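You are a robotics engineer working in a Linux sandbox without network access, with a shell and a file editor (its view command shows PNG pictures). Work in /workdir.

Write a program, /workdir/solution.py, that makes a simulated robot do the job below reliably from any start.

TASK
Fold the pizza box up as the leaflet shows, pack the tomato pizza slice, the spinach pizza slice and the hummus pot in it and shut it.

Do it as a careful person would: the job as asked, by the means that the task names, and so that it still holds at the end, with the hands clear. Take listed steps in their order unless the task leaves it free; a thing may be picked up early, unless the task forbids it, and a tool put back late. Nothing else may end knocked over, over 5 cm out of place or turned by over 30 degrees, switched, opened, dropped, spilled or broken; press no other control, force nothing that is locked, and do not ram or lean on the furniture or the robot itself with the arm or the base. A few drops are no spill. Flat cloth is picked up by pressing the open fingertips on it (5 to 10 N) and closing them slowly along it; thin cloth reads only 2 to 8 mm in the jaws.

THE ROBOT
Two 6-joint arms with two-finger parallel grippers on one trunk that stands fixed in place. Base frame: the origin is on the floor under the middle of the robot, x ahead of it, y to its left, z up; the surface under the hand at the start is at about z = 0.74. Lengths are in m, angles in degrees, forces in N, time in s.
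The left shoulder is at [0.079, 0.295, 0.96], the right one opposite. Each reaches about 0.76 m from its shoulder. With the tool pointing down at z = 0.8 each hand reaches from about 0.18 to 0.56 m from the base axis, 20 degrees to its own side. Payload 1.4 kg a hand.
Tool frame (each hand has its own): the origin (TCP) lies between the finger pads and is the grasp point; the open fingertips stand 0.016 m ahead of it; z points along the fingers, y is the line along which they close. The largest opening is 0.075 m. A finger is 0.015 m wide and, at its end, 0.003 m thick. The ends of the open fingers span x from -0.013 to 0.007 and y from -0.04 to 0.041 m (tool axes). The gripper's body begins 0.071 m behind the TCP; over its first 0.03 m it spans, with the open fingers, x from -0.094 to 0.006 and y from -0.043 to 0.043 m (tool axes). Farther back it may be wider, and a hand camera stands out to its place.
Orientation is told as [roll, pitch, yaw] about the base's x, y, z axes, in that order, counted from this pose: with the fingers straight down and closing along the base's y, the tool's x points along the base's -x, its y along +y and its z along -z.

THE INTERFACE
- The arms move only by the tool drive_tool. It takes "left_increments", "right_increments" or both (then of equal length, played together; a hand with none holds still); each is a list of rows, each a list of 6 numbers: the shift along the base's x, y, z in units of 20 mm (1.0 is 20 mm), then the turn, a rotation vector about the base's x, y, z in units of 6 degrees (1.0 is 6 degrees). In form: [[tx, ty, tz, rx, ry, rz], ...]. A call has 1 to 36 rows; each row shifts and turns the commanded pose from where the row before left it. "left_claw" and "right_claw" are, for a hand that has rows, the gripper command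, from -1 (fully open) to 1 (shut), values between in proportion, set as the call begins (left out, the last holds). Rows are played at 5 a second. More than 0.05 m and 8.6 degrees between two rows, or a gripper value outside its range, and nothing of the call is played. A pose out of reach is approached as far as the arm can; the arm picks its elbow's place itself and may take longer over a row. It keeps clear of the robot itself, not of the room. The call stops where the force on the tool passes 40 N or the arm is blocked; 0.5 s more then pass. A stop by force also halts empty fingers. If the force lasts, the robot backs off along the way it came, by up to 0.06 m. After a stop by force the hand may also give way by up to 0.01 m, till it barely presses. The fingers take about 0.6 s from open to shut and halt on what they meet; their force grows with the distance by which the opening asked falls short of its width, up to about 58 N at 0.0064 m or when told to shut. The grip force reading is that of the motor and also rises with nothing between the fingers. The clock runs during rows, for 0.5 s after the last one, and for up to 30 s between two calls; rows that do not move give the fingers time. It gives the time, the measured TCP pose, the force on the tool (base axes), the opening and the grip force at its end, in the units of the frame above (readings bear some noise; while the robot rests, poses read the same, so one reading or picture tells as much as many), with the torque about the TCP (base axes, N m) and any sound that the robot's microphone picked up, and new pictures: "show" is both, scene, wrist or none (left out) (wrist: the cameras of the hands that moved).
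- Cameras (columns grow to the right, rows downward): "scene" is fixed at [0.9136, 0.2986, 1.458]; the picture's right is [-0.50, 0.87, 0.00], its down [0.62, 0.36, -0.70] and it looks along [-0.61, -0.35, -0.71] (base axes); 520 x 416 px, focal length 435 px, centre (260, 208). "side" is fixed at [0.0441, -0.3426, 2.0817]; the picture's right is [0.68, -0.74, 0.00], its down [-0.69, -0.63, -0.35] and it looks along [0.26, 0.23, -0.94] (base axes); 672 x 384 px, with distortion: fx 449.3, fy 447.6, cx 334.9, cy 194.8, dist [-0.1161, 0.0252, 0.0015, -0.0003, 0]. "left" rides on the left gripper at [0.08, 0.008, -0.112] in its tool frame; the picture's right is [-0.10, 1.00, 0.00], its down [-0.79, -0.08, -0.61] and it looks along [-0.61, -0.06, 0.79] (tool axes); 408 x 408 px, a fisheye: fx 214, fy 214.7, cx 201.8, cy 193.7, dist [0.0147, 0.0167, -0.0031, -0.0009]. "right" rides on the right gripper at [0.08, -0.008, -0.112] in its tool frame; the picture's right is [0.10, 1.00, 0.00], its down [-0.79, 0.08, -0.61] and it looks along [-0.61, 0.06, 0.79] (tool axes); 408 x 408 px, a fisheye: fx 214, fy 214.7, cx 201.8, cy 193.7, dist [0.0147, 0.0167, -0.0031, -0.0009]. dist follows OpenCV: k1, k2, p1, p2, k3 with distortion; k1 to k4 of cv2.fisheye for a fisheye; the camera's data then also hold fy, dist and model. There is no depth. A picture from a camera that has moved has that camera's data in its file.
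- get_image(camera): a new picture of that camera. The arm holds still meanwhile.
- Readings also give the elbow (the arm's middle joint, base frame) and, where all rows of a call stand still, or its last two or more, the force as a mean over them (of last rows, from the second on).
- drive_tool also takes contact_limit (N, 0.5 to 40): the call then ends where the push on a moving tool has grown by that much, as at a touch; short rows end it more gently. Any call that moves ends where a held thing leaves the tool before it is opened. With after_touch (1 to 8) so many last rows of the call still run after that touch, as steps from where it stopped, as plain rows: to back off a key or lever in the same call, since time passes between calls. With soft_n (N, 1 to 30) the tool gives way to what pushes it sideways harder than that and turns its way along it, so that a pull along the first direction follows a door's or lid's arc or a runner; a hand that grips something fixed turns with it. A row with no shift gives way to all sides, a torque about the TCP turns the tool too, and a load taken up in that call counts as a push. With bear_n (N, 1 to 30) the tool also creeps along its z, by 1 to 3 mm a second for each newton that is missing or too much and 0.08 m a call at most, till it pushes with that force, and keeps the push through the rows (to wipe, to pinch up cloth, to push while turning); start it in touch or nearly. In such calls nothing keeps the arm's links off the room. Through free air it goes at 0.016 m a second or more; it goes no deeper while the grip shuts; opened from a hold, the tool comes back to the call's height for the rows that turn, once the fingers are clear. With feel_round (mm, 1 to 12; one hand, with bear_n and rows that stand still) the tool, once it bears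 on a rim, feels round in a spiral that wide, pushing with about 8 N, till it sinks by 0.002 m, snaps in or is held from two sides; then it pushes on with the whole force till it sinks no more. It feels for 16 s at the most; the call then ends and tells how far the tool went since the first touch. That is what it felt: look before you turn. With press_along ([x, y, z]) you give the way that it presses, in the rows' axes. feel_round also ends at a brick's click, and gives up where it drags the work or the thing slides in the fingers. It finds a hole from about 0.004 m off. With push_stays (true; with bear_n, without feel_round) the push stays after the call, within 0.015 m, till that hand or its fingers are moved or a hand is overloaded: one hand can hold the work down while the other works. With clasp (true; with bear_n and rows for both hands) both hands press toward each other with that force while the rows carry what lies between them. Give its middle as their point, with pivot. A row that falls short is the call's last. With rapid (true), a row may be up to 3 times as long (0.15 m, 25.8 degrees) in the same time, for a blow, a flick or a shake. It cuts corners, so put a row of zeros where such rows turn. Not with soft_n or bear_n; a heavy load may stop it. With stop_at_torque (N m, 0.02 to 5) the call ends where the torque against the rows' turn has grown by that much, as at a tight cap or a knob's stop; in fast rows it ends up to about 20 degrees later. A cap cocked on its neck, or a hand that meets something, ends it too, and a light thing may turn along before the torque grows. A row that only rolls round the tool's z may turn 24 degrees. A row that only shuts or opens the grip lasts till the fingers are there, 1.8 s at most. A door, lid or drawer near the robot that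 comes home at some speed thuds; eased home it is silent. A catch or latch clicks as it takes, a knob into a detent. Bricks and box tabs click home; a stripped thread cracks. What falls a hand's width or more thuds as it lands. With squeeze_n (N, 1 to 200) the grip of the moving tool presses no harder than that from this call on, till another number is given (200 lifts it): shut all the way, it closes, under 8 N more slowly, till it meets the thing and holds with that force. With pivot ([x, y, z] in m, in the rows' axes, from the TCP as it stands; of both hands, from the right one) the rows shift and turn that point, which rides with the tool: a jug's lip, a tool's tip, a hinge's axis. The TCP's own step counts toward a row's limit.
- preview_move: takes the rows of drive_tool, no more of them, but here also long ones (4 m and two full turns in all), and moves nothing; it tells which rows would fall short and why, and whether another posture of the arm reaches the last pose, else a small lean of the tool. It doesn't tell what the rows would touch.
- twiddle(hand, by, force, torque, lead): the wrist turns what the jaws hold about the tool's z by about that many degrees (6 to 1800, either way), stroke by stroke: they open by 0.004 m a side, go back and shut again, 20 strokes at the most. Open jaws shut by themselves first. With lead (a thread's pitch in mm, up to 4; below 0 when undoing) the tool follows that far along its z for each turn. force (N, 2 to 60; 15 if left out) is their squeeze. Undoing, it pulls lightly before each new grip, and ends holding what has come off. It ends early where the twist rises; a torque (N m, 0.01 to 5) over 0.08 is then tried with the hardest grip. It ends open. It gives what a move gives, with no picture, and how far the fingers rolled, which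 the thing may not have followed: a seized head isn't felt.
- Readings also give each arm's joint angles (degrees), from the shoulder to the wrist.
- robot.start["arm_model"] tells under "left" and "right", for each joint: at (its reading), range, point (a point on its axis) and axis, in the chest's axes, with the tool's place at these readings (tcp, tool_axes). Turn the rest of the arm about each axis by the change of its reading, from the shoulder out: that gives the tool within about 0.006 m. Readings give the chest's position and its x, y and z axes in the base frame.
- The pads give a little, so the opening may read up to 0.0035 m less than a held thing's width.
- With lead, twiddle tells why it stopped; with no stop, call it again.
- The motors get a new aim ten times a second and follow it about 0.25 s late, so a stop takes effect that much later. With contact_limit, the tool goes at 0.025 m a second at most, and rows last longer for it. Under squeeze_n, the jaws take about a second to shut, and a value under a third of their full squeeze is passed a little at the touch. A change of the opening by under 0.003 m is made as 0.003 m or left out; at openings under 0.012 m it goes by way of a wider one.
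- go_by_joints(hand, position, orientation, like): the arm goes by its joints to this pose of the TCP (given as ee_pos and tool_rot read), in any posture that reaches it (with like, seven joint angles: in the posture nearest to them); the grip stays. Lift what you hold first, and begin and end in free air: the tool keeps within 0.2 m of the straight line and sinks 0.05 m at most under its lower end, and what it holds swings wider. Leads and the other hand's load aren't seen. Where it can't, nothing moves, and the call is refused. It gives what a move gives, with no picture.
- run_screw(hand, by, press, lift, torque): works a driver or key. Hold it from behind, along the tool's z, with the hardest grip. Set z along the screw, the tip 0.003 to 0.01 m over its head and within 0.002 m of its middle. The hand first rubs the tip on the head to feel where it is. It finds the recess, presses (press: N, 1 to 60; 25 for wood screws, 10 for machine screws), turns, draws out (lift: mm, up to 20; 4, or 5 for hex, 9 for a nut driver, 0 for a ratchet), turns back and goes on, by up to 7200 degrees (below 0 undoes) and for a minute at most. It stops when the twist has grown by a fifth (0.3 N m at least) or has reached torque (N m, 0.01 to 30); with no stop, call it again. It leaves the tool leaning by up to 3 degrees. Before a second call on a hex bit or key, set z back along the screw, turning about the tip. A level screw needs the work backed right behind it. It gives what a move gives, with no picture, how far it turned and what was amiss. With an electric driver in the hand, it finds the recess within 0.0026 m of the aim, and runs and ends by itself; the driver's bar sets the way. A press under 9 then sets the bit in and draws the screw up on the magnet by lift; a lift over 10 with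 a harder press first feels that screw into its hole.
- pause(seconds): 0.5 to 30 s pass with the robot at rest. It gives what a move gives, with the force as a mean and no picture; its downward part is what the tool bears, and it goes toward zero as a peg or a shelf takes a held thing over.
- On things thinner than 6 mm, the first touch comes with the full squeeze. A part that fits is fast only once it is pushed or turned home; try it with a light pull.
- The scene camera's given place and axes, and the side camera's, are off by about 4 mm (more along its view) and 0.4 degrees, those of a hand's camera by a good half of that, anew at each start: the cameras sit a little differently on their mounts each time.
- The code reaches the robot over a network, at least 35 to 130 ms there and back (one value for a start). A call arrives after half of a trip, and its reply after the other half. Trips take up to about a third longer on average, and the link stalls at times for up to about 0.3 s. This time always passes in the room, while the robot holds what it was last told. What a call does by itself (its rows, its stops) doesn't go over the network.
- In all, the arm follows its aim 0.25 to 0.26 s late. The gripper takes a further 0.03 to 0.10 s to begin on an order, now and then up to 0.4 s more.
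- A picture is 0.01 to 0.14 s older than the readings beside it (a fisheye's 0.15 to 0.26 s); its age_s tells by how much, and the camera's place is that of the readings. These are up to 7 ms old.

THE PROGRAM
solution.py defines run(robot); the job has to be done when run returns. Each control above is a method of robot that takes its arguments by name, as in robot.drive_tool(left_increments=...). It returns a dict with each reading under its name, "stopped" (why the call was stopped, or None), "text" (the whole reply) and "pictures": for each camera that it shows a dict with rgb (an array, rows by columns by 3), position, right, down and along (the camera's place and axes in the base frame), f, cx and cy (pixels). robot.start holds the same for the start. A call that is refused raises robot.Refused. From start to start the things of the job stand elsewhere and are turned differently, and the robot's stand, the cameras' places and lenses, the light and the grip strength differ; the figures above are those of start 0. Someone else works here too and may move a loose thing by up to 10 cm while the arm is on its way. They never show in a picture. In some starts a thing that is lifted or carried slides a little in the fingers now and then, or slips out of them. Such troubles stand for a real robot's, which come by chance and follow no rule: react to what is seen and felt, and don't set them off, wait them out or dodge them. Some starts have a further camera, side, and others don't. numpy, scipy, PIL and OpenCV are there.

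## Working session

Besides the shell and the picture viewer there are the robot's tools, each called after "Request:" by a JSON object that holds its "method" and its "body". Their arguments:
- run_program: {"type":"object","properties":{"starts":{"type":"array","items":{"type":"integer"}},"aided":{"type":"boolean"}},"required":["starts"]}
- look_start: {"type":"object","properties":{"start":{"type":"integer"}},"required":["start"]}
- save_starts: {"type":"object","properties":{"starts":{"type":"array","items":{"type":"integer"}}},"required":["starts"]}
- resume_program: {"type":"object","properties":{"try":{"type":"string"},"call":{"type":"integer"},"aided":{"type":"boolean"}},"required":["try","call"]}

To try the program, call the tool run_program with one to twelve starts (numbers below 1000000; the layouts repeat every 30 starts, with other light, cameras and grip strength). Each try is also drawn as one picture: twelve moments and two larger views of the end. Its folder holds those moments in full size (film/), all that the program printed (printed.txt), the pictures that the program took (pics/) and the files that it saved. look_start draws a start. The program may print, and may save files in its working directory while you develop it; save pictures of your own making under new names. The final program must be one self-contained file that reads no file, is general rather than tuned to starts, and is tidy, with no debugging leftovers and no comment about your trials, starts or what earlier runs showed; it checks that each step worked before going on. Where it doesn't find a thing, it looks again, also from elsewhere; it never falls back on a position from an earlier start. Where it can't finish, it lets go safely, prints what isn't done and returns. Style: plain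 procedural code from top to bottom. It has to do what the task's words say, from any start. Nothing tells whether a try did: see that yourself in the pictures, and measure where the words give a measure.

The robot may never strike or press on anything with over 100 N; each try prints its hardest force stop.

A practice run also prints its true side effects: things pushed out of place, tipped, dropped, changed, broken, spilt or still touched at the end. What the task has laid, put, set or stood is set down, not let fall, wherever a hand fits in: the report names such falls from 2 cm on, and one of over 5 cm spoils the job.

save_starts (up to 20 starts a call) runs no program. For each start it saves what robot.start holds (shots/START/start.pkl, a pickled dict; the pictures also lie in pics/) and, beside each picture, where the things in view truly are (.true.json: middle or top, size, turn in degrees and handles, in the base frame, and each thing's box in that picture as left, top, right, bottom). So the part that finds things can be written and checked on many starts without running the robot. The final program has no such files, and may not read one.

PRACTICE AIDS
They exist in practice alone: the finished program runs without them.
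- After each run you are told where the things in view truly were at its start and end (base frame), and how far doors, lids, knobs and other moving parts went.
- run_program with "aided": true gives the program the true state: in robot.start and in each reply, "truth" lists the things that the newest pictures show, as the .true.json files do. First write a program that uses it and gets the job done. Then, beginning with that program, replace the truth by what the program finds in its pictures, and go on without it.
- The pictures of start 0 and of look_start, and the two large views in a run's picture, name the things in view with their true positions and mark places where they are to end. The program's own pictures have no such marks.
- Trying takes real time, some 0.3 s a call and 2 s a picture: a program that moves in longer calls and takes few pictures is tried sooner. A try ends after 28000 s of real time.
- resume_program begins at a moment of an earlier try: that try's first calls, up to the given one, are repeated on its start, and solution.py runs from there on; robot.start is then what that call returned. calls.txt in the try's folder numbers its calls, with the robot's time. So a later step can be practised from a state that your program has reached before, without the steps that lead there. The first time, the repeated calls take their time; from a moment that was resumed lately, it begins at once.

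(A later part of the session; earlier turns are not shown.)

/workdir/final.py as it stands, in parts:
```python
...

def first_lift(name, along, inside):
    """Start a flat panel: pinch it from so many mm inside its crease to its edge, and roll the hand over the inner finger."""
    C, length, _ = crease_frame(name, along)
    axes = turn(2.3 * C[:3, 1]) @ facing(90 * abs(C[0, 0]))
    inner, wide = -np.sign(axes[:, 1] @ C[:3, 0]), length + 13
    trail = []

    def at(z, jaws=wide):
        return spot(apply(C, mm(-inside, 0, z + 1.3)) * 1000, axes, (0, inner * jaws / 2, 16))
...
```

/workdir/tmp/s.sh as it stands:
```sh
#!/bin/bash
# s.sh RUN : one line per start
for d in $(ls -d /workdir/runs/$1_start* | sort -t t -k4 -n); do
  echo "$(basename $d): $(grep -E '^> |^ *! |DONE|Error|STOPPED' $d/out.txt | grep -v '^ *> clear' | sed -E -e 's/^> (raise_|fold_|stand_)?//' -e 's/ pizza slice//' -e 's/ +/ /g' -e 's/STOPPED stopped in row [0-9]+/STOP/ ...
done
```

Request:
{"method": "run_program", "body": {"starts": [8,9,10,11,12,13,14,15,16,17,18,19], "aided": true}}

```text
start 8: the program ran to its end; ended at 230 s after 115 calls; force stops 0; side effects: none; picture: runs/100_start8/film.png
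truly, at the start (base frame, m): pizza box middle [0.424, -0.109, 0.741], turned -160.0 degrees; tomato pizza slice middle [0.349, 0.16, 0.748], turned -122.0 degrees; pizza box inside top [0.424, -0.111, 0.743], turned -160.0 degrees; spinach pizza slice middle [0.502, 0.089, 0.748], turned -116.0 degrees; hummus pot middle [0.645, 0.088, 0.75], turned -140.0 degrees; pizza box right front ear middle [0.277, -0.049, 0.741], turned to -0.0 degrees (shut 90.0, open 0.0); pan support middle [0.459, 0.194, 0.781], turned 90.0 degrees; pizza box right side middle [0.315, -0.15, 0.741], turned to 0.0 degrees (shut 90.0, open 0.0); pizza box inner wall middle [0.367, 0.042, 0.741], turned to 0.0 degrees (shut 90.0, open 0.0); small enamel disc middle [0.348, 0.29, 0.747], turned -90.0 degrees; pizza box wall top middle [0.377, 0.017, 0.741], turned to -0.0 degrees (shut 90.0, open 0.0); pan support middle [0.503, 0.194, 0.781], turned 90.0 degrees; pizza box front wall middle [0.386, -0.009, 0.741], turned to -0.0 degrees (shut 90.0, open 0.0); pizza box right back ear middle [0.352, -0.249, 0.741], turned to 0.0 degrees (shut 90.0, open 0.0); pan support middle [0.547, 0.194, 0.781], turned 90.0 degrees; small flame crown middle [0.348, 0.362, 0.75], turned -90.0 degrees
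truly, at the end (base frame, m): pizza box middle [0.396, -0.132, 0.741], turned -159.0 degrees; tomato pizza slice middle [0.349, 0.16, 0.748], turned -122.0 degrees; pizza box inside top [0.396, -0.133, 0.743], turned -159.0 degrees; spinach pizza slice middle [0.502, 0.089, 0.748], turned -116.0 degrees; hummus pot middle [0.645, 0.088, 0.75], turned -140.0 degrees; pizza box right back ear middle [0.326, -0.271, 0.749], turned to 0.1 degrees (shut 90.0, open 0.0); small enamel disc middle [0.348, 0.29, 0.747], turned -90.0 degrees; pizza box right side middle [0.288, -0.173, 0.749], turned to 16.6 degrees (shut 90.0, open 0.0); pan support middle [0.459, 0.194, 0.781], turned 90.0 degrees; small flame crown middle [0.348, 0.362, 0.75], turned -90.0 degrees; pizza box right lid wing middle [0.372, -0.366, 0.742], turned to 0.0 degrees (shut 90.0, open 0.0); pizza box back wall middle [0.433, -0.231, 0.741], turned to 0.0 degrees (shut 90.0, open 0.0); pan support middle [0.503, 0.194, 0.781], turned 90.0 degrees; enamel ring middle [0.458, 0.327, 0.747], turned -90.0 degrees; pizza box lid middle [0.469, -0.325, 0.741], turned to -0.0 degrees (shut 90.0, open 0.0); pizza box right front ear middle [0.25, -0.072, 0.748], turned to -0.0 degrees (shut 90.0, open 0.0)
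truly, parts that move: pizza box right front ear turns from 90 (shut) to 0 (open) degrees: -0 at the start, -0 to -0 on the way, -0 at the end; pizza box right side turns from 90 (shut) to 0 (open) degrees: 0 at the start, 0 to 43.5 on the way, 16.6 at the end; pizza box inner wall turns from 90 (shut) to 0 (open) degrees: 0 at the start, 0 to 0 on the way, -0 at the end; pizza box wall top turns from 90 (shut) to 0 (open) degrees: -0 at the start, -0 to -0 on the way, -0 at the end; pizza box front wall turns from 90 (shut) to 0 (open) degrees: -0 at the start, -0 to 0.1 on the way, 0 at the end; pizza box right back ear turns from 90 (shut) to 0 (open) degrees: 0 at the start, 0 to 0.1 on the way, 0.1 at the end; pizza box right lid wing turns from 90 (shut) to 0 (open) degrees: 0 at the start, 0 to 0 on the way, 0 at the end; pizza box back wall turns from 90 (shut) to 0 (open) degrees: -0 at the start, -0 to 0.1 on the way, 0 at the end

start 9: the program ran to its end; ended at 1242 s after 681 calls; force stops 0; side effects: none; picture: runs/100_start9/film.png
truly, at the start (base frame, m): pizza box middle [0.452, -0.178, 0.741], turned 169.0 degrees; tomato pizza slice middle [0.363, 0.098, 0.748], turned 111.0 degrees; pizza box inside top [0.451, -0.18, 0.743], turned 169.0 degrees; spinach pizza slice middle [0.496, 0.054, 0.748], turned -104.0 degrees; hummus pot middle [0.601, 0.039, 0.75], turned -9.0 degrees; pan support middle [0.459, 0.144, 0.781], turned 90.0 degrees; small enamel disc middle [0.348, 0.24, 0.747], turned -90.0 degrees; pan support middle [0.503, 0.144, 0.781], turned 90.0 degrees; pizza box right front ear middle [0.359, -0.05, 0.741], turned to -0.0 degrees (shut 90.0, open 0.0); pizza box right back ear middle [0.317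, -0.259, 0.741], turned to 0.0 degrees (shut 90.0, open 0.0); pizza box right side middle [0.338, -0.155, 0.741], turned to 0.0 degrees (shut 90.0, open 0.0); pizza box back wall middle [0.431, -0.283, 0.741], turned to -0.0 degrees (shut 90.0, open 0.0); pan support middle [0.547, 0.144, 0.781], turned 90.0 degrees; pizza box inner wall middle [0.484, -0.02, 0.741], turned to 0.0 degrees (shut 90.0, open 0.0); drying block middle [0.525, 0.158, 0.752], turned -90.0 degrees; pizza box right lid wing middle [0.306, -0.364, 0.741], turned to 0.0 degrees (shut 90.0, open 0.0)
truly, at the end (base frame, m): pizza box middle [0.379, -0.056, 0.741], turned -177.0 degrees; tomato pizza slice middle [0.363, 0.098, 0.748], turned 111.0 degrees; pizza box inside top [0.379, -0.058, 0.743], turned -177.0 degrees; spinach pizza slice middle [0.496, 0.054, 0.748], turned -104.0 degrees; hummus pot middle [0.601, 0.039, 0.75], turned -9.0 degrees; pizza box right lid wing middle [0.305, -0.271, 0.76], turned to 91.6 degrees (shut 90.0, open 0.0); small enamel disc middle [0.348, 0.24, 0.747], turned -90.0 degrees; pizza box lid middle [0.391, -0.263, 0.742], turned to -0.2 degrees (shut 90.0, open 0.0); pizza box right back ear middle [0.319, -0.141, 0.766], turned to 82.6 degrees (shut 90.0, open 0.0); pizza box lid flap middle [0.396, -0.358, 0.747], turned to 17.1 degrees (shut 90.0, open 0.0); small flame crown middle [0.348, 0.312, 0.75], turned -90.0 degrees; pan support middle [0.459, 0.144, 0.781], turned 90.0 degrees; pizza box back wall middle [0.385, -0.162, 0.742], turned to 0.1 degrees (shut 90.0, open 0.0); pizza box left lid wing middle [0.477, -0.261, 0.76], turned to 92.9 degrees (shut 90.0, open 0.0); enamel ring middle [0.458, 0.277, 0.747], turned -90.0 degrees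; pan support middle [0.503, 0.144, 0.781], turned 90.0 degrees
truly, parts that move: pizza box right front ear turns from 90 (shut) to 0 (open) degrees: -0 at the start, -22.4 to 158.8 on the way, 89.6 at the end; pizza box right back ear turns from 90 (shut) to 0 (open) degrees: 0 at the start, -22.4 to 159.7 on the way, 82.6 at the end; pizza box right side turns from 90 (shut) to 0 (open) degrees: 0 at the start, 0 to 144.4 on the way, 89.8 at the end; pizza box back wall turns from 90 (shut) to 0 (open) degrees: -0 at the start, -0.9 to 2.1 on the way, 0.1 at the end; pizza box inner wall turns from 90 (shut) to 0 (open) degrees: 0 at the start, 0 to 109.5 on the way, 97.3 at the end; pizza box right lid wing turns from 90 (shut) to 0 (open) degrees: 0 at the start, 0 to 172 on the way, 91.6 at the end; pizza box lid turns from 90 (shut) to 0 (open) degrees: 0 at the start, -0.2 to 2.9 on the way, -0.2 at the end; pizza box wall top turns from 90 (shut) to 0 (open) degrees: -0 at the start, -4.2 to 97.7 on the way, 81.8 at the end

start 10: the program ran to its end; ended at 144 s after 68 calls; force stops 0; side effects: none; picture: runs/100_start10/film.png
truly, at the start (base frame, m): pizza box middle [0.498, -0.061, 0.741], turned -175.0 degrees; tomato pizza slice middle [0.418, 0.335, 0.748], turned -42.0 degrees; pizza box inside top [0.498, -0.063, 0.743], turned -175.0 degrees; spinach pizza slice middle [0.636, 0.198, 0.748], turned 4.0 degrees; hummus pot middle [0.441, 0.215, 0.75], turned -133.0 degrees; pizza box right side middle [0.382, -0.071, 0.741], turned to 0.0 degrees (shut 90.0, open 0.0); pizza box right front ear middle [0.374, 0.037, 0.741], turned to -0.0 degrees (shut 90.0, open 0.0); pizza box right back ear middle [0.391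, -0.176, 0.741], turned to 0.0 degrees (shut 90.0, open 0.0); pan support middle [0.509, 0.344, 0.781], turned 90.0 degrees; small enamel disc middle [0.398, 0.44, 0.747], turned -90.0 degrees; pan support middle [0.553, 0.344, 0.781], turned 90.0 degrees; pizza box inner wall middle [0.485, 0.1, 0.741], turned to 0.0 degrees (shut 90.0, open 0.0); pizza box front wall middle [0.489, 0.045, 0.741], turned to -0.0 degrees (shut 90.0, open 0.0); pizza box wall top middle [0.487, 0.073, 0.741], turned to -0.0 degrees (shut 90.0, open 0.0); pizza box right lid wing middle [0.41, -0.279, 0.741], turned to 0.0 degrees (shut 90.0, open 0.0); pizza box back wall middle [0.507, -0.167, 0.741], turned to -0.0 degrees (shut 90.0, open 0.0)
truly, at the end (base frame, m): pizza box middle [0.432, -0.137, 0.741], turned -174.0 degrees; tomato pizza slice middle [0.418, 0.335, 0.748], turned -42.0 degrees; pizza box inside top [0.432, -0.139, 0.743], turned -174.0 degrees; spinach pizza slice middle [0.636, 0.198, 0.748], turned 4.0 degrees; hummus pot middle [0.441, 0.215, 0.75], turned -133.0 degrees; pizza box right back ear middle [0.328, -0.255, 0.742], turned to 0.1 degrees (shut 90.0, open 0.0); pizza box right lid wing middle [0.349, -0.358, 0.742], turned to 0.0 degrees (shut 90.0, open 0.0); pizza box right side middle [0.316, -0.149, 0.742], turned to 0.1 degrees (shut 90.0, open 0.0); pizza box back wall middle [0.443, -0.243, 0.742], turned to 0.0 degrees (shut 90.0, open 0.0); pizza box lid middle [0.454, -0.343, 0.742], turned to -0.0 degrees (shut 90.0, open 0.0); pan support middle [0.509, 0.344, 0.781], turned 90.0 degrees; small enamel disc middle [0.398, 0.44, 0.747], turned -90.0 degrees; pizza box lid flap middle [0.464, -0.439, 0.741], turned to -0.0 degrees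 (shut 90.0, open 0.0); pizza box right front ear middle [0.305, -0.043, 0.742], turned to -0.0 degrees (shut 90.0, open 0.0); pan support middle [0.553, 0.344, 0.781], turned 90.0 degrees; pizza box inner wall middle [0.414, 0.024, 0.742], turned to 0.0 degrees (shut 90.0, open 0.0)
truly, parts that move: pizza box right side turns from 90 (shut) to 0 (open) degrees: 0 at the start, 0 to 0.1 on the way, 0.1 at the end; pizza box right front ear turns from 90 (shut) to 0 (open) degrees: -0 at the start, -0 to -0 on the way, -0 at the end; pizza box right back ear turns from 90 (shut) to 0 (open) degrees: 0 at the start, 0 to 0.1 on the way, 0.1 at the end; pizza box inner wall turns from 90 (shut) to 0 (open) degrees: 0 at the start, 0 to 0 on the way, 0 at the end; pizza box front wall turns from 90 (shut) to 0 (open) degrees: -0 at the start, -0 to -0 on the way, -0 at the end; pizza box wall top turns from 90 (shut) to 0 (open) degrees: -0 at the start, -0 to -0 on the way, 0 at the end; pizza box right lid wing turns from 90 (shut) to 0 (open) degrees: 0 at the start, 0 to 0 on the way, 0 at the end; pizza box back wall turns from 90 (shut) to 0 (open) degrees: -0 at the start, -0 to -0 on the way, 0 at the end

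start 11: the program ran to its end; ended at 1463 s after 819 calls; force stops 0; side effects: none; picture: runs/100_start11/film.png
truly, at the start (base frame, m): pizza box middle [0.367, -0.184, 0.741], turned -171.0 degrees; tomato pizza slice middle [0.42, 0.155, 0.748], turned -94.0 degrees; pizza box inside top [0.367, -0.186, 0.743], turned -171.0 degrees; spinach pizza slice middle [0.541, 0.013, 0.748], turned 45.0 degrees; hummus pot middle [0.601, 0.128, 0.75], turned -99.0 degrees; small flame crown middle [0.298, 0.412, 0.75], turned -90.0 degrees; pizza box right side middle [0.252, -0.203, 0.741], turned to 0.0 degrees (shut 90.0, open 0.0); small enamel disc middle [0.298, 0.34, 0.747], turned -90.0 degrees; pizza box right front ear middle [0.235, -0.096, 0.741], turned to -0.0 degrees (shut 90.0, open 0.0); pizza box front wall middle [0.35, -0.079, 0.741], turned to -0.0 degrees (shut 90.0, open 0.0); enamel ring middle [0.408, 0.377, 0.747], turned -90.0 degrees; pizza box wall top middle [0.345, -0.052, 0.741], turned to -0.0 degrees (shut 90.0, open 0.0); pizza box right back ear middle [0.269, -0.307, 0.741], turned to 0.0 degrees (shut 90.0, open 0.0); pizza box inner wall middle [0.341, -0.025, 0.741], turned to 0.0 degrees (shut 90.0, open 0.0); pizza box back wall middle [0.383, -0.289, 0.741], turned to -0.0 degrees (shut 90.0, open 0.0); pan support middle [0.409, 0.244, 0.781], turned 90.0 degrees
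truly, at the end (base frame, m): pizza box middle [0.386, -0.055, 0.741], turned -172.0 degrees; spinach pizza slice middle [0.356, -0.035, 0.751], turned 97.0 degrees; pan support middle [0.408, 0.246, 0.78], turned 89.0 degrees; pan support middle [0.453, 0.245, 0.78], turned 89.0 degrees; small enamel disc middle [0.298, 0.34, 0.747], turned -90.0 degrees; pan support middle [0.497, 0.245, 0.78], turned 89.0 degrees; pizza box back wall middle [0.397, -0.137, 0.766], turned to 87.6 degrees (shut 90.0, open 0.0); drying block middle [0.475, 0.259, 0.752], turned -91.0 degrees; enamel ring middle [0.408, 0.377, 0.747], turned -90.0 degrees; pizza box wall top middle [0.375, 0.023, 0.791], turned to 82.0 degrees (shut 90.0, open 0.0); pizza box right lid wing middle [0.3, -0.071, 0.769], turned to 89.2 degrees (shut 90.0, open 0.0); pan support middle [0.541, 0.244, 0.78], turned 89.0 degrees; pizza box right side middle [0.295, -0.067, 0.766], turned to 89.6 degrees (shut 90.0, open 0.0); pizza box lid middle [0.387, -0.062, 0.788], turned to 94.5 degrees (shut 90.0, open 0.0); pizza box front wall middle [0.375, 0.026, 0.766], turned to 89.5 degrees (shut 90.0, open 0.0); pizza box inner wall middle [0.376, 0.019, 0.767], turned to 97.1 degrees (shut 90.0, open 0.0)
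truly, parts that move: pizza box right side turns from 90 (shut) to 0 (open) degrees: 0 at the start, 0 to 151.8 on the way, 89.6 at the end; pizza box right front ear turns from 90 (shut) to 0 (open) degrees: -0 at the start, -47.5 to 160.1 on the way, 89.6 at the end; pizza box front wall turns from 90 (shut) to 0 (open) degrees: -0 at the start, -3.2 to 90.7 on the way, 89.5 at the end; pizza box wall top turns from 90 (shut) to 0 (open) degrees: -0 at the start, -4.1 to 100.2 on the way, 82 at the end; pizza box right back ear turns from 90 (shut) to 0 (open) degrees: 0 at the start, -47.4 to 160.5 on the way, 89.4 at the end; pizza box inner wall turns from 90 (shut) to 0 (open) degrees: 0 at the start, 0 to 109.8 on the way, 97.1 at the end; pizza box back wall turns from 90 (shut) to 0 (open) degrees: -0 at the start, -1.4 to 90.5 on the way, 87.6 at the end; pizza box right lid wing turns from 90 (shut) to 0 (open) degrees: 0 at the start, 0 to 164 on the way, 89.2 at the end

start 12: the program ran to its end; ended at 1372 s after 728 calls; force stops 0; side effects: none; picture: runs/100_start12/film.png
truly, at the start (base frame, m): pizza box middle [0.511, -0.16, 0.741], turned 159.0 degrees; tomato pizza slice middle [0.342, 0.173, 0.748], turned 49.0 degrees; pizza box inside top [0.511, -0.162, 0.743], turned 159.0 degrees; spinach pizza slice middle [0.495, 0.155, 0.748], turned -18.0 degrees; hummus pot middle [0.624, 0.238, 0.75], turned -23.0 degrees; small flame crown middle [0.298, 0.462, 0.75], turned -90.0 degrees; pizza box right side middle [0.403, -0.119, 0.741], turned to 0.0 degrees (shut 90.0, open 0.0); enamel ring middle [0.408, 0.427, 0.747], turned -90.0 degrees; pizza box right back ear middle [0.365, -0.218, 0.741], turned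 to 0.0 degrees (shut 90.0, open 0.0); burner body middle [0.463, 0.63, 0.788], turned -90.0 degrees; small enamel disc middle [0.298, 0.39, 0.747], turned -90.0 degrees; pizza box right front ear middle [0.441, -0.019, 0.741], turned to -0.0 degrees (shut 90.0, open 0.0); pan support middle [0.409, 0.294, 0.781], turned 90.0 degrees; pizza box right lid wing middle [0.337, -0.319, 0.741], turned to 0.0 degrees (shut 90.0, open 0.0); pan support middle [0.453, 0.294, 0.781], turned 90.0 degrees; pizza box back wall middle [0.473, -0.26, 0.741], turned to -0.0 degrees (shut 90.0, open 0.0)
truly, at the end (base frame, m): pizza box middle [0.39, -0.05, 0.741], turned -172.0 degrees; tomato pizza slice middle [0.374, -0.095, 0.751], turned 97.0 degrees; spinach pizza slice middle [0.363, -0.031, 0.751], turned -83.0 degrees; pan support middle [0.409, 0.294, 0.781], turned 90.0 degrees; pan support middle [0.453, 0.294, 0.781], turned 90.0 degrees; pan support middle [0.497, 0.294, 0.781], turned 90.0 degrees; pizza box back wall middle [0.401, -0.132, 0.766], turned to 87.5 degrees (shut 90.0, open 0.0); small enamel disc middle [0.298, 0.39, 0.747], turned -90.0 degrees; drying block middle [0.475, 0.308, 0.752], turned -90.0 degrees; pizza box wall top middle [0.38, 0.028, 0.791], turned to 81.3 degrees (shut 90.0, open 0.0); pizza box right lid wing middle [0.305, -0.066, 0.771], turned to 91.6 degrees (shut 90.0, open 0.0); pan support middle [0.541, 0.294, 0.781], turned 90.0 degrees; pizza box lid middle [0.391, -0.057, 0.79], turned to 93.1 degrees (shut 90.0, open 0.0); pizza box right side middle [0.299, -0.062, 0.766], turned to 89.6 degrees (shut 90.0, open 0.0); pizza box front wall middle [0.379, 0.031, 0.766], turned to 89.5 degrees (shut 90.0, open 0.0);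 enamel ring middle [0.408, 0.427, 0.747], turned -90.0 degrees
truly, parts that move: pizza box right side turns from 90 (shut) to 0 (open) degrees: 0 at the start, 0 to 151.5 on the way, 89.6 at the end; pizza box right back ear turns from 90 (shut) to 0 (open) degrees: 0 at the start, -46.3 to 160.7 on the way, 89.4 at the end; pizza box right front ear turns from 90 (shut) to 0 (open) degrees: -0 at the start, -46.3 to 160.6 on the way, 89.6 at the end; pizza box right lid wing turns from 90 (shut) to 0 (open) degrees: 0 at the start, 0 to 163.4 on the way, 91.6 at the end; pizza box back wall turns from 90 (shut) to 0 (open) degrees: -0 at the start, -1.2 to 90.5 on the way, 87.5 at the end; pizza box lid turns from 90 (shut) to 0 (open) degrees: 0 at the start, -0.5 to 93.1 on the way, 93.1 at the end; pizza box lid flap turns from 90 (shut) to 0 (open) degrees: 0 at the start, 0 to 128.7 on the way, 86.6 at the end; pizza box inner wall turns from 90 (shut) to 0 (open) degrees: 0 at the start, 0 to 110.9 on the way, 97.7 at the end

start 13: the program ran to its end; ended at 154 s after 79 calls; force stops 0; side effects: none; picture: runs/100_start13/film.png
truly, at the start (base frame, m): pizza box middle [0.488, -0.26, 0.741], turned -171.0 degrees; tomato pizza slice middle [0.54, 0.026, 0.748], turned 126.0 degrees; pizza box inside top [0.488, -0.262, 0.743], turned -171.0 degrees; spinach pizza slice middle [0.686, -0.092, 0.748], turned -175.0 degrees; hummus pot middle [0.653, 0.013, 0.75], turned 77.0 degrees; pizza box right side middle [0.373, -0.278, 0.741], turned to 0.0 degrees (shut 90.0, open 0.0); pizza box right front ear middle [0.356, -0.172, 0.741], turned to -0.0 degrees (shut 90.0, open 0.0); pizza box right back ear middle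 [0.39, -0.383, 0.741], turned to 0.0 degrees (shut 90.0, open 0.0); pizza box front wall middle [0.471, -0.155, 0.741], turned to -0.0 degrees (shut 90.0, open 0.0); pizza box wall top middle [0.466, -0.127, 0.741], turned to -0.0 degrees (shut 90.0, open 0.0); pizza box inner wall middle [0.462, -0.1, 0.741], turned to 0.0 degrees (shut 90.0, open 0.0); pizza box back wall middle [0.504, -0.365, 0.741], turned to -0.0 degrees (shut 90.0, open 0.0); pan support middle [0.509, 0.194, 0.781], turned 90.0 degrees; pizza box right lid wing middle [0.416, -0.484, 0.741], turned to 0.0 degrees (shut 90.0, open 0.0); small enamel disc middle [0.398, 0.29, 0.747], turned -90.0 degrees; pizza box left side middle [0.602, -0.242, 0.741], turned to 0.0 degrees (shut 90.0, open 0.0)
truly, at the end (base frame, m): pizza box middle [0.436, -0.234, 0.741], turned -170.0 degrees; tomato pizza slice middle [0.54, 0.026, 0.748], turned 126.0 degrees; pizza box inside top [0.436, -0.236, 0.743], turned -170.0 degrees; spinach pizza slice middle [0.686, -0.092, 0.748], turned -175.0 degrees; hummus pot middle [0.653, 0.013, 0.75], turned 77.0 degrees; pizza box right side middle [0.321, -0.255, 0.742], turned to 0.1 degrees (shut 90.0, open 0.0); small enamel disc middle [0.398, 0.29, 0.747], turned -90.0 degrees; pizza box right back ear middle [0.341, -0.359, 0.742], turned to 0.1 degrees (shut 90.0, open 0.0); pizza box right front ear middle [0.302, -0.15, 0.742], turned to -0.0 degrees (shut 90.0, open 0.0); small flame crown middle [0.398, 0.362, 0.75], turned -90.0 degrees; pan support middle [0.509, 0.194, 0.781], turned 90.0 degrees; pizza box back wall middle [0.455, -0.339, 0.742], turned to 0.0 degrees (shut 90.0, open 0.0); pizza box right lid wing middle [0.369, -0.46, 0.742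], turned to 0.0 degrees (shut 90.0, open 0.0); pizza box front wall middle [0.416, -0.13, 0.742], turned to 0.0 degrees (shut 90.0, open 0.0); pan support middle [0.553, 0.194, 0.781], turned 90.0 degrees; enamel ring middle [0.508, 0.327, 0.747], turned -90.0 degrees
truly, parts that move: pizza box right side turns from 90 (shut) to 0 (open) degrees: 0 at the start, 0 to 0.1 on the way, 0.1 at the end; pizza box right front ear turns from 90 (shut) to 0 (open) degrees: -0 at the start, -0 to -0 on the way, -0 at the end; pizza box right back ear turns from 90 (shut) to 0 (open) degrees: 0 at the start, 0 to 0.1 on the way, 0.1 at the end; pizza box front wall turns from 90 (shut) to 0 (open) degrees: -0 at the start, -0 to -0 on the way, 0 at the end; pizza box wall top turns from 90 (shut) to 0 (open) degrees: -0 at the start, -0 to -0 on the way, 0 at the end; pizza box inner wall turns from 90 (shut) to 0 (open) degrees: 0 at the start, 0 to 0 on the way, -0 at the end; pizza box back wall turns from 90 (shut) to 0 (open) degrees: -0 at the start, -0 to -0 on the way, 0 at the end; pizza box right lid wing turns from 90 (shut) to 0 (open) degrees: 0 at the start, 0 to 0 on the way, 0 at the end

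start 14: the program ran to its end; ended at 1520 s after 854 calls; force stops 1, the hardest at 40 N; side effects: none; picture: runs/100_start14/film.png
truly, at the start (base frame, m): pizza box middle [0.429, -0.143, 0.741], turned 141.0 degrees; tomato pizza slice middle [0.331, 0.203, 0.748], turned 167.0 degrees; pizza box inside top [0.428, -0.145, 0.743], turned 141.0 degrees; spinach pizza slice middle [0.458, 0.129, 0.748], turned -101.0 degrees; hummus pot middle [0.589, 0.051, 0.75], turned 6.0 degrees; pizza box right back ear middle [0.272, -0.153, 0.741], turned to 0.0 degrees (shut 90.0, open 0.0); pan support middle [0.409, 0.244, 0.781], turned 90.0 degrees; pizza box back wall middle [0.363, -0.226, 0.741], turned to -0.0 degrees (shut 90.0, open 0.0); pizza box right front ear middle [0.406, 0.013, 0.741], turned to -0.0 degrees (shut 90.0, open 0.0); pizza box right lid wing middle [0.215, -0.241, 0.741], turned to 0.0 degrees (shut 90.0, open 0.0); pizza box right side middle [0.338, -0.071, 0.741], turned to 0.0 degrees (shut 90.0, open 0.0); pan support middle [0.453, 0.244, 0.781], turned 90.0 degrees; pizza box lid middle [0.299, -0.305, 0.741], turned to 0.0 degrees (shut 90.0, open 0.0); pan support middle [0.497, 0.244, 0.781], turned 90.0 degrees; drying block middle [0.475, 0.258, 0.752], turned -90.0 degrees; pizza box left back ear middle [0.453, -0.298, 0.741], turned to 0.0 degrees (shut 90.0, open 0.0)
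truly, at the end (base frame, m): pizza box middle [0.396, -0.056, 0.741], turned -173.0 degrees; tomato pizza slice middle [0.374, -0.098, 0.751], turned -83.0 degrees; spinach pizza slice middle [0.363, -0.032, 0.751], turned -83.0 degrees; pan support middle [0.409, 0.244, 0.781], turned 90.0 degrees; pan support middle [0.453, 0.244, 0.781], turned 90.0 degrees; pizza box right back ear middle [0.341, -0.141, 0.766], turned to 89.4 degrees (shut 90.0, open 0.0); small enamel disc middle [0.298, 0.34, 0.747], turned -90.0 degrees; pan support middle [0.497, 0.244, 0.781], turned 90.0 degrees; pizza box back wall middle [0.406, -0.138, 0.766], turned to 87.4 degrees (shut 90.0, open 0.0); drying block middle [0.475, 0.258, 0.752], turned -90.0 degrees; enamel ring middle [0.408, 0.377, 0.747], turned -90.0 degrees; small flame crown middle [0.298, 0.412, 0.75], turned -90.0 degrees; pizza box right lid wing middle [0.31, -0.07, 0.771], turned to 90.1 degrees (shut 90.0, open 0.0); pan support middle [0.541, 0.244, 0.781], turned 90.0 degrees; pizza box right side middle [0.305, -0.067, 0.766], turned to 89.6 degrees (shut 90.0, open 0.0); pizza box lid middle [0.397, -0.063, 0.79], turned to 93.0 degrees (shut 90.0, open 0.0)
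truly, parts that move: pizza box right back ear turns from 90 (shut) to 0 (open) degrees: 0 at the start, -40.5 to 160.2 on the way, 89.4 at the end; pizza box back wall turns from 90 (shut) to 0 (open) degrees: -0 at the start, -1.2 to 90.5 on the way, 87.4 at the end; pizza box right front ear turns from 90 (shut) to 0 (open) degrees: -0 at the start, -40.5 to 161.1 on the way, 89.6 at the end; pizza box right lid wing turns from 90 (shut) to 0 (open) degrees: 0 at the start, 0 to 160.7 on the way, 90.1 at the end; pizza box right side turns from 90 (shut) to 0 (open) degrees: 0 at the start, 0 to 149.9 on the way, 89.6 at the end; pizza box lid turns from 90 (shut) to 0 (open) degrees: 0 at the start, -0.5 to 93 on the way, 93 at the end; pizza box left back ear turns from 90 (shut) to 0 (open) degrees: 0 at the start, -44.9 to 159.6 on the way, 89.4 at the end; pizza box lid flap turns from 90 (shut) to 0 (open) degrees: 0 at the start, 0 to 135.3 on the way, 86.7 at the end

start 15: the program ran to its end; ended at 1645 s after 898 calls; force stops 0; side effects: none; picture: runs/100_start15/film.png
truly, at the start (base frame, m): pizza box middle [0.363, -0.054, 0.741], turned -165.0 degrees; tomato pizza slice middle [0.342, 0.187, 0.748], turned -78.0 degrees; pizza box inside top [0.363, -0.056, 0.743], turned -165.0 degrees; spinach pizza slice middle [0.25, 0.279, 0.748], turned -95.0 degrees; hummus pot middle [0.462, 0.172, 0.75], turned -90.0 degrees; pizza box right side middle [0.25, -0.084, 0.741], turned to 0.0 degrees (shut 90.0, open 0.0); pizza box right front ear middle [0.223, 0.02, 0.741], turned to -0.0 degrees (shut 90.0, open 0.0); pizza box front wall middle [0.336, 0.048, 0.741], turned to -0.0 degrees (shut 90.0, open 0.0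); pizza box wall top middle [0.329, 0.075, 0.741], turned to -0.0 degrees (shut 90.0, open 0.0); pizza box inner wall middle [0.322, 0.102, 0.741], turned to 0.0 degrees (shut 90.0, open 0.0); pizza box right back ear middle [0.277, -0.186, 0.741], turned to 0.0 degrees (shut 90.0, open 0.0); pizza box back wall middle [0.39, -0.157, 0.741], turned to -0.0 degrees (shut 90.0, open 0.0); pan support middle [0.359, 0.294, 0.781], turned 90.0 degrees; pizza box left side middle [0.475, -0.025, 0.741], turned to 0.0 degrees (shut 90.0, open 0.0); pizza box left front ear middle [0.448, 0.079, 0.741], turned to -0.0 degrees (shut 90.0, open 0.0); pan support middle [0.403, 0.294, 0.781], turned 90.0 degrees
truly, at the end (base frame, m): pizza box middle [0.381, -0.05, 0.741], turned 179.0 degrees; tomato pizza slice middle [0.356, -0.088, 0.751], turned -90.0 degrees; pizza box inside top [0.381, -0.051, 0.743], turned 179.0 degrees; spinach pizza slice middle [0.357, -0.021, 0.75], turned -91.0 degrees; hummus pot middle [0.436, -0.054, 0.753], turned -74.0 degrees; pan support middle [0.362, 0.294, 0.78], turned 90.0 degrees; pan support middle [0.404, 0.295, 0.781], turned 90.0 degrees; pan support middle [0.448, 0.295, 0.781], turned 90.0 degrees; pizza box right back ear middle [0.316, -0.127, 0.766], turned to 89.6 degrees (shut 90.0, open 0.0); drying block middle [0.426, 0.308, 0.752], turned -90.0 degrees; pizza box back wall middle [0.38, -0.132, 0.766], turned to 87.6 degrees (shut 90.0, open 0.0); pan support middle [0.492, 0.295, 0.781], turned 90.0 degrees; small enamel disc middle [0.248, 0.39, 0.747], turned -90.0 degrees; enamel ring middle [0.358, 0.427, 0.747], turned -90.0 degrees; pizza box left back ear middle [0.444, -0.129, 0.766], turned to 89.7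 degrees (shut 90.0, open 0.0); pizza box wall top middle [0.382, 0.029, 0.791], turned to 82.3 degrees (shut 90.0, open 0.0)
truly, parts that move: pizza box right side turns from 90 (shut) to 0 (open) degrees: 0 at the start, 0 to 150.6 on the way, 89.6 at the end; pizza box right front ear turns from 90 (shut) to 0 (open) degrees: -0 at the start, -43.2 to 160.9 on the way, 89.6 at the end; pizza box front wall turns from 90 (shut) to 0 (open) degrees: -0 at the start, -7.6 to 90.8 on the way, 89.5 at the end; pizza box wall top turns from 90 (shut) to 0 (open) degrees: -0 at the start, -4.3 to 105.1 on the way, 82.3 at the end; pizza box inner wall turns from 90 (shut) to 0 (open) degrees: 0 at the start, 0 to 110.3 on the way, 96.7 at the end; pizza box right back ear turns from 90 (shut) to 0 (open) degrees: 0 at the start, -43.2 to 160.3 on the way, 89.6 at the end; pizza box back wall turns from 90 (shut) to 0 (open) degrees: -0 at the start, -2.1 to 90.5 on the way, 87.6 at the end; pizza box left side turns from 90 (shut) to 0 (open) degrees: 0 at the start, 0 to 147.2 on the way, 89.6 at the end

start 16: the program ran to its end; ended at 252 s after 124 calls; force stops 0; side effects: none; picture: runs/100_start16/film.png
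truly, at the start (base frame, m): pizza box middle [0.474, -0.191, 0.741], turned 172.0 degrees; tomato pizza slice middle [0.316, 0.094, 0.748], turned 41.0 degrees; pizza box inside top [0.474, -0.192, 0.743], turned 172.0 degrees; spinach pizza slice middle [0.451, 0.049, 0.748], turned -80.0 degrees; hummus pot middle [0.309, 0.248, 0.75], turned 3.0 degrees; pizza box right side middle [0.359, -0.173, 0.741], turned to 0.0 degrees (shut 90.0, open 0.0); pizza box right front ear middle [0.375, -0.067, 0.741], turned to -0.0 degrees (shut 90.0, open 0.0); pan support middle [0.409, 0.244, 0.781], turned 90.0 degrees; pizza box right back ear middle [0.343, -0.278, 0.741], turned to 0.0 degrees (shut 90.0, open 0.0); pan support middle [0.453, 0.244, 0.781], turned 90.0 degrees; pizza box front wall middle [0.489, -0.085, 0.741], turned to -0.0 degrees (shut 90.0, open 0.0); pizza box wall top middle [0.494, -0.058, 0.741], turned to -0.0 degrees (shut 90.0, open 0.0); pan support middle [0.497, 0.244, 0.781], turned 90.0 degrees; pizza box inner wall middle [0.498, -0.031, 0.741], turned to 0.0 degrees (shut 90.0, open 0.0); pizza box back wall middle [0.458, -0.296, 0.741], turned to -0.0 degrees (shut 90.0, open 0.0); drying block middle [0.475, 0.258, 0.752], turned -90.0 degrees
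truly, at the end (base frame, m): pizza box middle [0.38, -0.187, 0.742], turned 174.0 degrees; tomato pizza slice middle [0.316, 0.094, 0.748], turned 41.0 degrees; pizza box inside top [0.38, -0.189, 0.743], turned 174.0 degrees; spinach pizza slice middle [0.451, 0.049, 0.748], turned -80.0 degrees; hummus pot middle [0.309, 0.248, 0.75], turned 3.0 degrees; pan support middle [0.409, 0.244, 0.781], turned 90.0 degrees; pizza box right back ear middle [0.255, -0.28, 0.749], turned to 0.1 degrees (shut 90.0, open 0.0); pan support middle [0.453, 0.244, 0.781], turned 90.0 degrees; small enamel disc middle [0.298, 0.34, 0.747], turned -90.0 degrees; pizza box back wall middle [0.369, -0.293, 0.742], turned to -0.0 degrees (shut 90.0, open 0.0); pizza box right side middle [0.266, -0.175, 0.749], turned to 17.1 degrees (shut 90.0, open 0.0); pizza box right lid wing middle [0.252, -0.385, 0.742], turned to 0.0 degrees (shut 90.0, open 0.0); pizza box lid middle [0.358, -0.393, 0.741], turned to 0.0 degrees (shut 90.0, open 0.0); pan support middle [0.497, 0.244, 0.781], turned 90.0 degrees; small flame crown middle [0.298, 0.412, 0.75], turned -90.0 degrees; enamel ring middle [0.408, 0.377, 0.747], turned -90.0 degrees
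truly, parts that move: pizza box right side turns from 90 (shut) to 0 (open) degrees: 0 at the start, 0 to 44.4 on the way, 17.1 at the end; pizza box right front ear turns from 90 (shut) to 0 (open) degrees: -0 at the start, -0 to -0 on the way, -0 at the end; pizza box right back ear turns from 90 (shut) to 0 (open) degrees: 0 at the start, 0 to 0.1 on the way, 0.1 at the end; pizza box front wall turns from 90 (shut) to 0 (open) degrees: -0 at the start, -0 to 0.2 on the way, 0.2 at the end; pizza box wall top turns from 90 (shut) to 0 (open) degrees: -0 at the start, -0 to -0 on the way, -0 at the end; pizza box inner wall turns from 90 (shut) to 0 (open) degrees: 0 at the start, 0 to 0 on the way, -0 at the end; pizza box back wall turns from 90 (shut) to 0 (open) degrees: -0 at the start, -0 to 0.1 on the way, -0 at the end; pizza box right lid wing turns from 90 (shut) to 0 (open) degrees: 0 at the start, 0 to 0 on the way, 0 at the end

start 17: the program ran to its end; ended at 1744 s after 957 calls; force stops 0; side effects: none; picture: runs/100_start17/film.png
truly, at the start (base frame, m): pizza box middle [0.4, -0.163, 0.741], turned -171.0 degrees; tomato pizza slice middle [0.333, 0.171, 0.748], turned 178.0 degrees; pizza box inside top [0.4, -0.165, 0.743], turned -171.0 degrees; spinach pizza slice middle [0.435, 0.13, 0.748], turned -134.0 degrees; hummus pot middle [0.595, 0.078, 0.75], turned 25.0 degrees; pan support middle [0.409, 0.244, 0.781], turned 90.0 degrees; pizza box right side middle [0.285, -0.181, 0.741], turned to 0.0 degrees (shut 90.0, open 0.0); pizza box right front ear middle [0.269, -0.075, 0.741], turned to -0.0 degrees (shut 90.0, open 0.0); pan support middle [0.453, 0.244, 0.781], turned 90.0 degrees; pizza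 box front wall middle [0.384, -0.058, 0.741], turned to -0.0 degrees (shut 90.0, open 0.0); pizza box wall top middle [0.38, -0.03, 0.741], turned to -0.0 degrees (shut 90.0, open 0.0); pizza box right back ear middle [0.302, -0.285, 0.741], turned to 0.0 degrees (shut 90.0, open 0.0); pizza box inner wall middle [0.375, -0.003, 0.741], turned to 0.0 degrees (shut 90.0, open 0.0); pan support middle [0.497, 0.244, 0.781], turned 90.0 degrees; pizza box back wall middle [0.416, -0.268, 0.741], turned to -0.0 degrees (shut 90.0, open 0.0); small enamel disc middle [0.298, 0.34, 0.747], turned -90.0 degrees
truly, at the end (base frame, m): pizza box middle [0.377, -0.038, 0.741], turned -178.0 degrees; tomato pizza slice middle [0.354, -0.074, 0.751], turned -88.0 degrees; pizza box inside top [0.377, -0.039, 0.743], turned -178.0 degrees; spinach pizza slice middle [0.351, -0.006, 0.751], turned -87.0 degrees; hummus pot middle [0.435, -0.041, 0.753], turned 59.0 degrees; pan support middle [0.409, 0.244, 0.781], turned 90.0 degrees; pan support middle [0.453, 0.244, 0.781], turned 90.0 degrees; small enamel disc middle [0.298, 0.34, 0.747], turned -90.0 degrees; pan support middle [0.497, 0.244, 0.781], turned 90.0 degrees; pizza box right back ear middle [0.316, -0.119, 0.766], turned to 89.4 degrees (shut 90.0, open 0.0); pizza box back wall middle [0.38, -0.12, 0.766], turned to 87.4 degrees (shut 90.0, open 0.0); pizza box wall top middle [0.374, 0.041, 0.791], turned to 82.6 degrees (shut 90.0, open 0.0); drying block middle [0.475, 0.258, 0.752], turned -90.0 degrees; enamel ring middle [0.408, 0.377, 0.747], turned -90.0 degrees; small flame crown middle [0.298, 0.412, 0.75], turned -90.0 degrees; pizza box front wall middle [0.374, 0.044, 0.766], turned to 89.5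 degrees (shut 90.0, open 0.0)
truly, parts that move: pizza box right side turns from 90 (shut) to 0 (open) degrees: 0 at the start, 0 to 156.3 on the way, 89.6 at the end; pizza box right front ear turns from 90 (shut) to 0 (open) degrees: -0 at the start, -62.3 to 160.5 on the way, 89.6 at the end; pizza box front wall turns from 90 (shut) to 0 (open) degrees: -0 at the start, -1.9 to 90.6 on the way, 89.5 at the end; pizza box wall top turns from 90 (shut) to 0 (open) degrees: -0 at the start, -4.2 to 105.2 on the way, 82.6 at the end; pizza box right back ear turns from 90 (shut) to 0 (open) degrees: 0 at the start, -62.3 to 160.5 on the way, 89.4 at the end; pizza box inner wall turns from 90 (shut) to 0 (open) degrees: 0 at the start, 0 to 109.7 on the way, 96.4 at the end; pizza box back wall turns from 90 (shut) to 0 (open) degrees: -0 at the start, -1.2 to 90.5 on the way, 87.4 at the end; pizza box right lid wing turns from 90 (shut) to 0 (open) degrees: 0 at the start, 0 to 165.8 on the way, 87.8 at the end

start 18: the program ran to its end; ended at 2098 s after 1141 calls; force stops 0; side effects: gr support3 tipped; gr rack was pushed out of place; gr support3 was pushed out of place; picture: runs/100_start18/film.png
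truly, at the start (base frame, m): pizza box middle [0.464, -0.076, 0.741], turned 169.0 degrees; tomato pizza slice middle [0.352, 0.223, 0.748], turned 156.0 degrees; pizza box inside top [0.463, -0.078, 0.743], turned 169.0 degrees; spinach pizza slice middle [0.751, 0.155, 0.748], turned -111.0 degrees; hummus pot middle [0.64, 0.117, 0.75], turned -96.0 degrees; pan support middle [0.459, 0.244, 0.781], turned 90.0 degrees; pan support middle [0.503, 0.244, 0.781], turned 90.0 degrees; small enamel disc middle [0.348, 0.34, 0.747], turned -90.0 degrees; pizza box right front ear middle [0.371, 0.052, 0.741], turned to -0.0 degrees (shut 90.0, open 0.0); pan support middle [0.547, 0.244, 0.781], turned 90.0 degrees; drying block middle [0.525, 0.258, 0.752], turned -90.0 degrees; small flame crown middle [0.348, 0.412, 0.75], turned -90.0 degrees; enamel ring middle [0.458, 0.377, 0.747], turned -90.0 degrees; pizza box inner wall middle [0.496, 0.082, 0.741], turned to 0.0 degrees (shut 90.0, open 0.0); pizza box right side middle [0.35, -0.053, 0.741], turned to 0.0 degrees (shut 90.0, open 0.0); pizza box right back ear middle [0.329, -0.157, 0.741], turned to 0.0 degrees (shut 90.0, open 0.0)
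truly, at the end (base frame, m): pizza box middle [0.4, -0.057, 0.741], turned 178.0 degrees; tomato pizza slice middle [0.373, -0.095, 0.751], turned -91.0 degrees; pizza box inside top [0.4, -0.059, 0.743], turned 178.0 degrees; spinach pizza slice middle [0.658, 0.163, 0.748], turned -113.0 degrees; hummus pot middle [0.456, -0.07, 0.753], turned -77.0 degrees; pizza box lid flap middle [0.391, -0.311, 0.874], turned to 43.8 degrees (shut 90.0, open 0.0); pizza box right lid wing middle [0.308, -0.232, 0.829], turned to 93.7 degrees (shut 90.0, open 0.0); pizza box lid middle [0.393, -0.243, 0.812], turned to -0.9 degrees (shut 90.0, open 0.0); pan support middle [0.415, 0.246, 0.78], turned 63.0 degrees; pan support middle [0.455, 0.227, 0.78], turned 63.0 degrees; pizza box left lid wing middle [0.481, -0.238, 0.829], turned to 90.0 degrees (shut 90.0, open 0.0); small enamel disc middle [0.348, 0.34, 0.747], turned -90.0 degrees; pizza box right back ear middle [0.333, -0.136, 0.766], turned to 84.4 degrees (shut 90.0, open 0.0); pan support middle [0.492, 0.208, 0.781], turned 63.0 degrees; pizza box back wall middle [0.396, -0.159, 0.756], turned to 34.6 degrees (shut 90.0, open 0.0); drying block middle [0.481, 0.229, 0.752], turned -117.0 degrees
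truly, parts that move: pizza box right front ear turns from 90 (shut) to 0 (open) degrees: -0 at the start, -53.6 to 160.1 on the way, 89.6 at the end; pizza box inner wall turns from 90 (shut) to 0 (open) degrees: 0 at the start, 0 to 109.9 on the way, 95.4 at the end; pizza box right side turns from 90 (shut) to 0 (open) degrees: 0 at the start, 0 to 153.6 on the way, 89.2 at the end; pizza box right back ear turns from 90 (shut) to 0 (open) degrees: 0 at the start, -53.5 to 160.4 on the way, 84.4 at the end; pizza box right lid wing turns from 90 (shut) to 0 (open) degrees: 0 at the start, 0 to 170.5 on the way, 93.7 at the end; pizza box lid turns from 90 (shut) to 0 (open) degrees: 0 at the start, -1 to 10.1 on the way, -0.9 at the end; pizza box back wall turns from 90 (shut) to 0 (open) degrees: -0 at the start, -1.2 to 90.5 on the way, 34.6 at the end; pizza box lid flap turns from 90 (shut) to 0 (open) degrees: 0 at the start, 0 to 104.4 on the way, 43.8 at the end

start 19: the program ran to its end; ended at 9 s after 10 calls; force stops 0; side effects: none; picture: runs/100_start19/film.png
truly, at the start (base frame, m): pizza box middle [0.503, -0.166, 0.741], turned 180.0 degrees; tomato pizza slice middle [0.398, 0.042, 0.748], turned 162.0 degrees; pizza box inside top [0.503, -0.168, 0.743], turned 180.0 degrees; spinach pizza slice middle [0.504, 0.083, 0.748], turned -33.0 degrees; hummus pot middle [0.64, 0.05, 0.75], turned 13.0 degrees; pan support middle [0.509, 0.194, 0.781], turned 90.0 degrees; small enamel disc middle [0.398, 0.29, 0.747], turned -90.0 degrees; pizza box right front ear middle [0.388, -0.058, 0.741], turned to -0.0 degrees (shut 90.0, open 0.0); pizza box right side middle [0.387, -0.165, 0.741], turned to 0.0 degrees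 (shut 90.0, open 0.0); pan support middle [0.553, 0.194, 0.781], turned 90.0 degrees; pizza box inner wall middle [0.504, -0.005, 0.741], turned to 0.0 degrees (shut 90.0, open 0.0); pizza box right back ear middle [0.387, -0.271, 0.741], turned to 0.0 degrees (shut 90.0, open 0.0); pizza box wall top middle [0.504, -0.032, 0.741], turned to -0.0 degrees (shut 90.0, open 0.0); small flame crown middle [0.398, 0.362, 0.75], turned -90.0 degrees; pizza box front wall middle [0.504, -0.06, 0.741], turned to -0.0 degrees (shut 90.0, open 0.0); pan support middle [0.597, 0.194, 0.781], turned 90.0 degrees
truly, at the end (base frame, m): pizza box middle [0.503, -0.166, 0.741], turned 180.0 degrees; tomato pizza slice middle [0.398, 0.042, 0.748], turned 162.0 degrees; pizza box inside top [0.503, -0.168, 0.743], turned 180.0 degrees; spinach pizza slice middle [0.504, 0.083, 0.748], turned -33.0 degrees; hummus pot middle [0.64, 0.05, 0.75], turned 13.0 degrees; small enamel disc middle [0.398, 0.29, 0.747], turned -90.0 degrees; small flame crown middle [0.398, 0.362, 0.75], turned -90.0 degrees; pizza box right back ear middle [0.387, -0.271, 0.741], turned to 0.0 degrees (shut 90.0, open 0.0); pan support middle [0.509, 0.194, 0.781], turned 90.0 degrees; pizza box right side middle [0.387, -0.165, 0.741], turned to 0.0 degrees (shut 90.0, open 0.0); enamel ring middle [0.508, 0.327, 0.747], turned -90.0 degrees; pan support middle [0.553, 0.194, 0.781], turned 90.0 degrees; pizza box right lid wing middle [0.396, -0.376, 0.741], turned to 0.0 degrees (shut 90.0, open 0.0); pizza box right front ear middle [0.388, -0.058, 0.741], turned to -0.0 degrees (shut 90.0, open 0.0); pan support middle [0.597, 0.194, 0.781], turned 90.0 degrees; pizza box back wall middle [0.503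, -0.272, 0.741], turned to -0.0 degrees (shut 90.0, open 0.0)
truly, parts that move: pizza box right front ear turns from 90 (shut) to 0 (open) degrees: -0 at the start, -0 to -0 on the way, -0 at the end; pizza box right side turns from 90 (shut) to 0 (open) degrees: 0 at the start, 0 to 0 on the way, 0 at the end; pizza box inner wall turns from 90 (shut) to 0 (open) degrees: 0 at the start, 0 to 0 on the way, 0 at the end; pizza box right back ear turns from 90 (shut) to 0 (open) degrees: 0 at the start, 0 to 0 on the way, 0 at the end; pizza box wall top turns from 90 (shut) to 0 (open) degrees: -0 at the start, -0 to -0 on the way, -0 at the end; pizza box front wall turns from 90 (shut) to 0 (open) degrees: -0 at the start, -0 to -0 on the way, -0 at the end; pizza box right lid wing turns from 90 (shut) to 0 (open) degrees: 0 at the start, 0 to 0 on the way, 0 at the end; pizza box back wall turns from 90 (shut) to 0 (open) degrees: -0 at the start, -0 to -0 on the way, -0 at the end
```

```bash
cd /workdir; tmp/s.sh 100 | sed -e 's/twist_ear[^;]*;//g' -e 's/press_down [^;]*;//g' -e 's/ first_lift/ FL/g' | cut -c1-700
```

```text
100_start10: survey ;near_side ; ! Halted the box was not seen;near_side ; ! Halted the box was not seen;near_side ; ! Halted the box was not seen;NOT DONE raise_near_side;  call 68 t 143.7 real 182 s cpu 29 s
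100_start11: survey ;near_side ; STOP (left hand): the arm was blocked (hand on something outside); the com;far_side ;ears ;front ; STOP (left hand): the held thing left the tool; the commanded pose is now ;lid_parts ;back ;pack_next ;shut_lid ;ALL DONE t [-24. -36. 11.] 90 | s [-27. 24. 11.] 89 | h [59. -6. 13.] 97;  call 819 t 1463.4 real 983 s cpu 58 s
100_start12: survey ;near_side ;far_side ; STOP (left hand): the arm was blocked (hand on something outside); the com;ears ;front ;lid_parts ;back ;pack_next ; STOP (left hand): the held thing left the tool; the commanded pose is now ;pack_next ;shut_lid ;ALL DONE t [-22. -42. 11.] 89 | s [-24. 23. 11.] 89 | h [58. -6. 13.] 154;  call 728 t 1371.5 real 939 s cpu 62 s
100_start13: survey ;near_side ; ! Halted the box was not seen;near_side ; ! Halted the box was not seen;near_side ; ! Halted the box was not seen;NOT DONE raise_near_side;  call 79 t 154.0 real 209 s cpu 32 s
100_start14: survey ;near_side ;far_side ; STOP (left hand): the arm was blocked (hand on something outside); the com;ears ;front ;lid_parts ;back ;pack_next ; STOP (left hand): the force on the tool passed its limit at 40 N (the read; ! Halted stopped in row 3 (left hand): the force on the tool passed its li;pack_next ;shut_lid ;ALL DONE t [-27. -39. 11.] 90 | s [-30. 28. 11.] 90 | h [51. -7. 13.] 65;  call 854 t 1520.3 real 991 s cpu 67 s
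100_start15: survey ;near_side ; STOP (left hand): the arm was blocked (hand on something outside); the com; ! Halted a push could not be kept up;near_side ; STOP (left hand): the arm was blocked (hand on something outside); the com;far_side ; STOP (right hand): the held thing left the tool; the commanded pose is now;ears ;front ; STOP (left hand): the held thing left the tool; the commanded pose is now ;lid_parts ;back ;pack_next ;shut_lid ;ALL DONE t [-24. -38. 11.] 91 | s [-25. 29. 10.] 90 | h [55. -3. 13.] 107;  call 898 t 1645.2 real 1085 s cpu 63 s
100_start16: survey ;near_side ; STOP (left hand): the arm was blocked (hand on something outside); the com; ! Halted a push could not be kept up;near_side ; STOP (left hand): the arm was blocked (hand on something outside); the com; ! Halted a push could not be kept up;near_side ; STOP (left hand): the arm was blocked (hand on something outside); the com; ! Halted a push could not be kept up;NOT DONE raise_near_side;  call 124 t 252.3 real 260 s cpu 25 s
100_start17: survey ;near_side ; STOP (left hand): the arm was blocked (hand on something outside); the com; ! Halted a push could not be kept up;near_side ; STOP (left hand): the arm was blocked (hand on something outside); the com; ! Halted a push could not be kept up;near_side ;far_side ;ears ;front ;lid_parts ; STOP (right hand): the arm was blocked (hand on something outside); the co;lid_parts ;back ;pack_next ;shut_lid ;ALL DONE t [-24. -35. 11.] 90 | s [-25. 33. 11.] 91 | h [58. -5. 13.] 57;  call 957 t 1743.9 real 1105 s cpu 65 s
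100_start18: survey ;near_side ; STOP (left hand): the arm was blocked (hand on something outside); the com;far_side ; STOP (right hand): the arm was blocked (hand on something outside); the co;ears ;front ;lid_parts ; STOP (right hand): the arm was blocked (hand on something outside); the co;back ;pack_next ;NOT DONE pack;  call 1141 t 2097.5 real 1349 s cpu 140 s
100_start19: survey ; ! Halted the box was not seen;  call 10 t 8.7 real 9 s cpu 3 s
100_start8: survey ;near_side ; STOP (left hand): the arm was blocked (hand on something outside); the com; ! Halted a push could not be kept up;near_side ; STOP (left hand): the arm was blocked (hand on something outside); the com; ! Halted a push could not be kept up;near_side ; STOP (left hand): the arm was blocked (hand on something outside); the com; ! Halted a push could not be kept up;NOT DONE raise_near_side;  call 115 t 230.1 real 257 s cpu 25 s
100_start9: survey ;near_side ; STOP (left hand): the arm was blocked (hand on something outside); the com;far_side ;ears ;front ;lid_parts ; STOP (right hand): the arm was blocked (hand on something outside); the co;lid_parts ;NOT DONE raise_lid_parts;  call 681 t 1241.5 real 824 s cpu 43 s
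```

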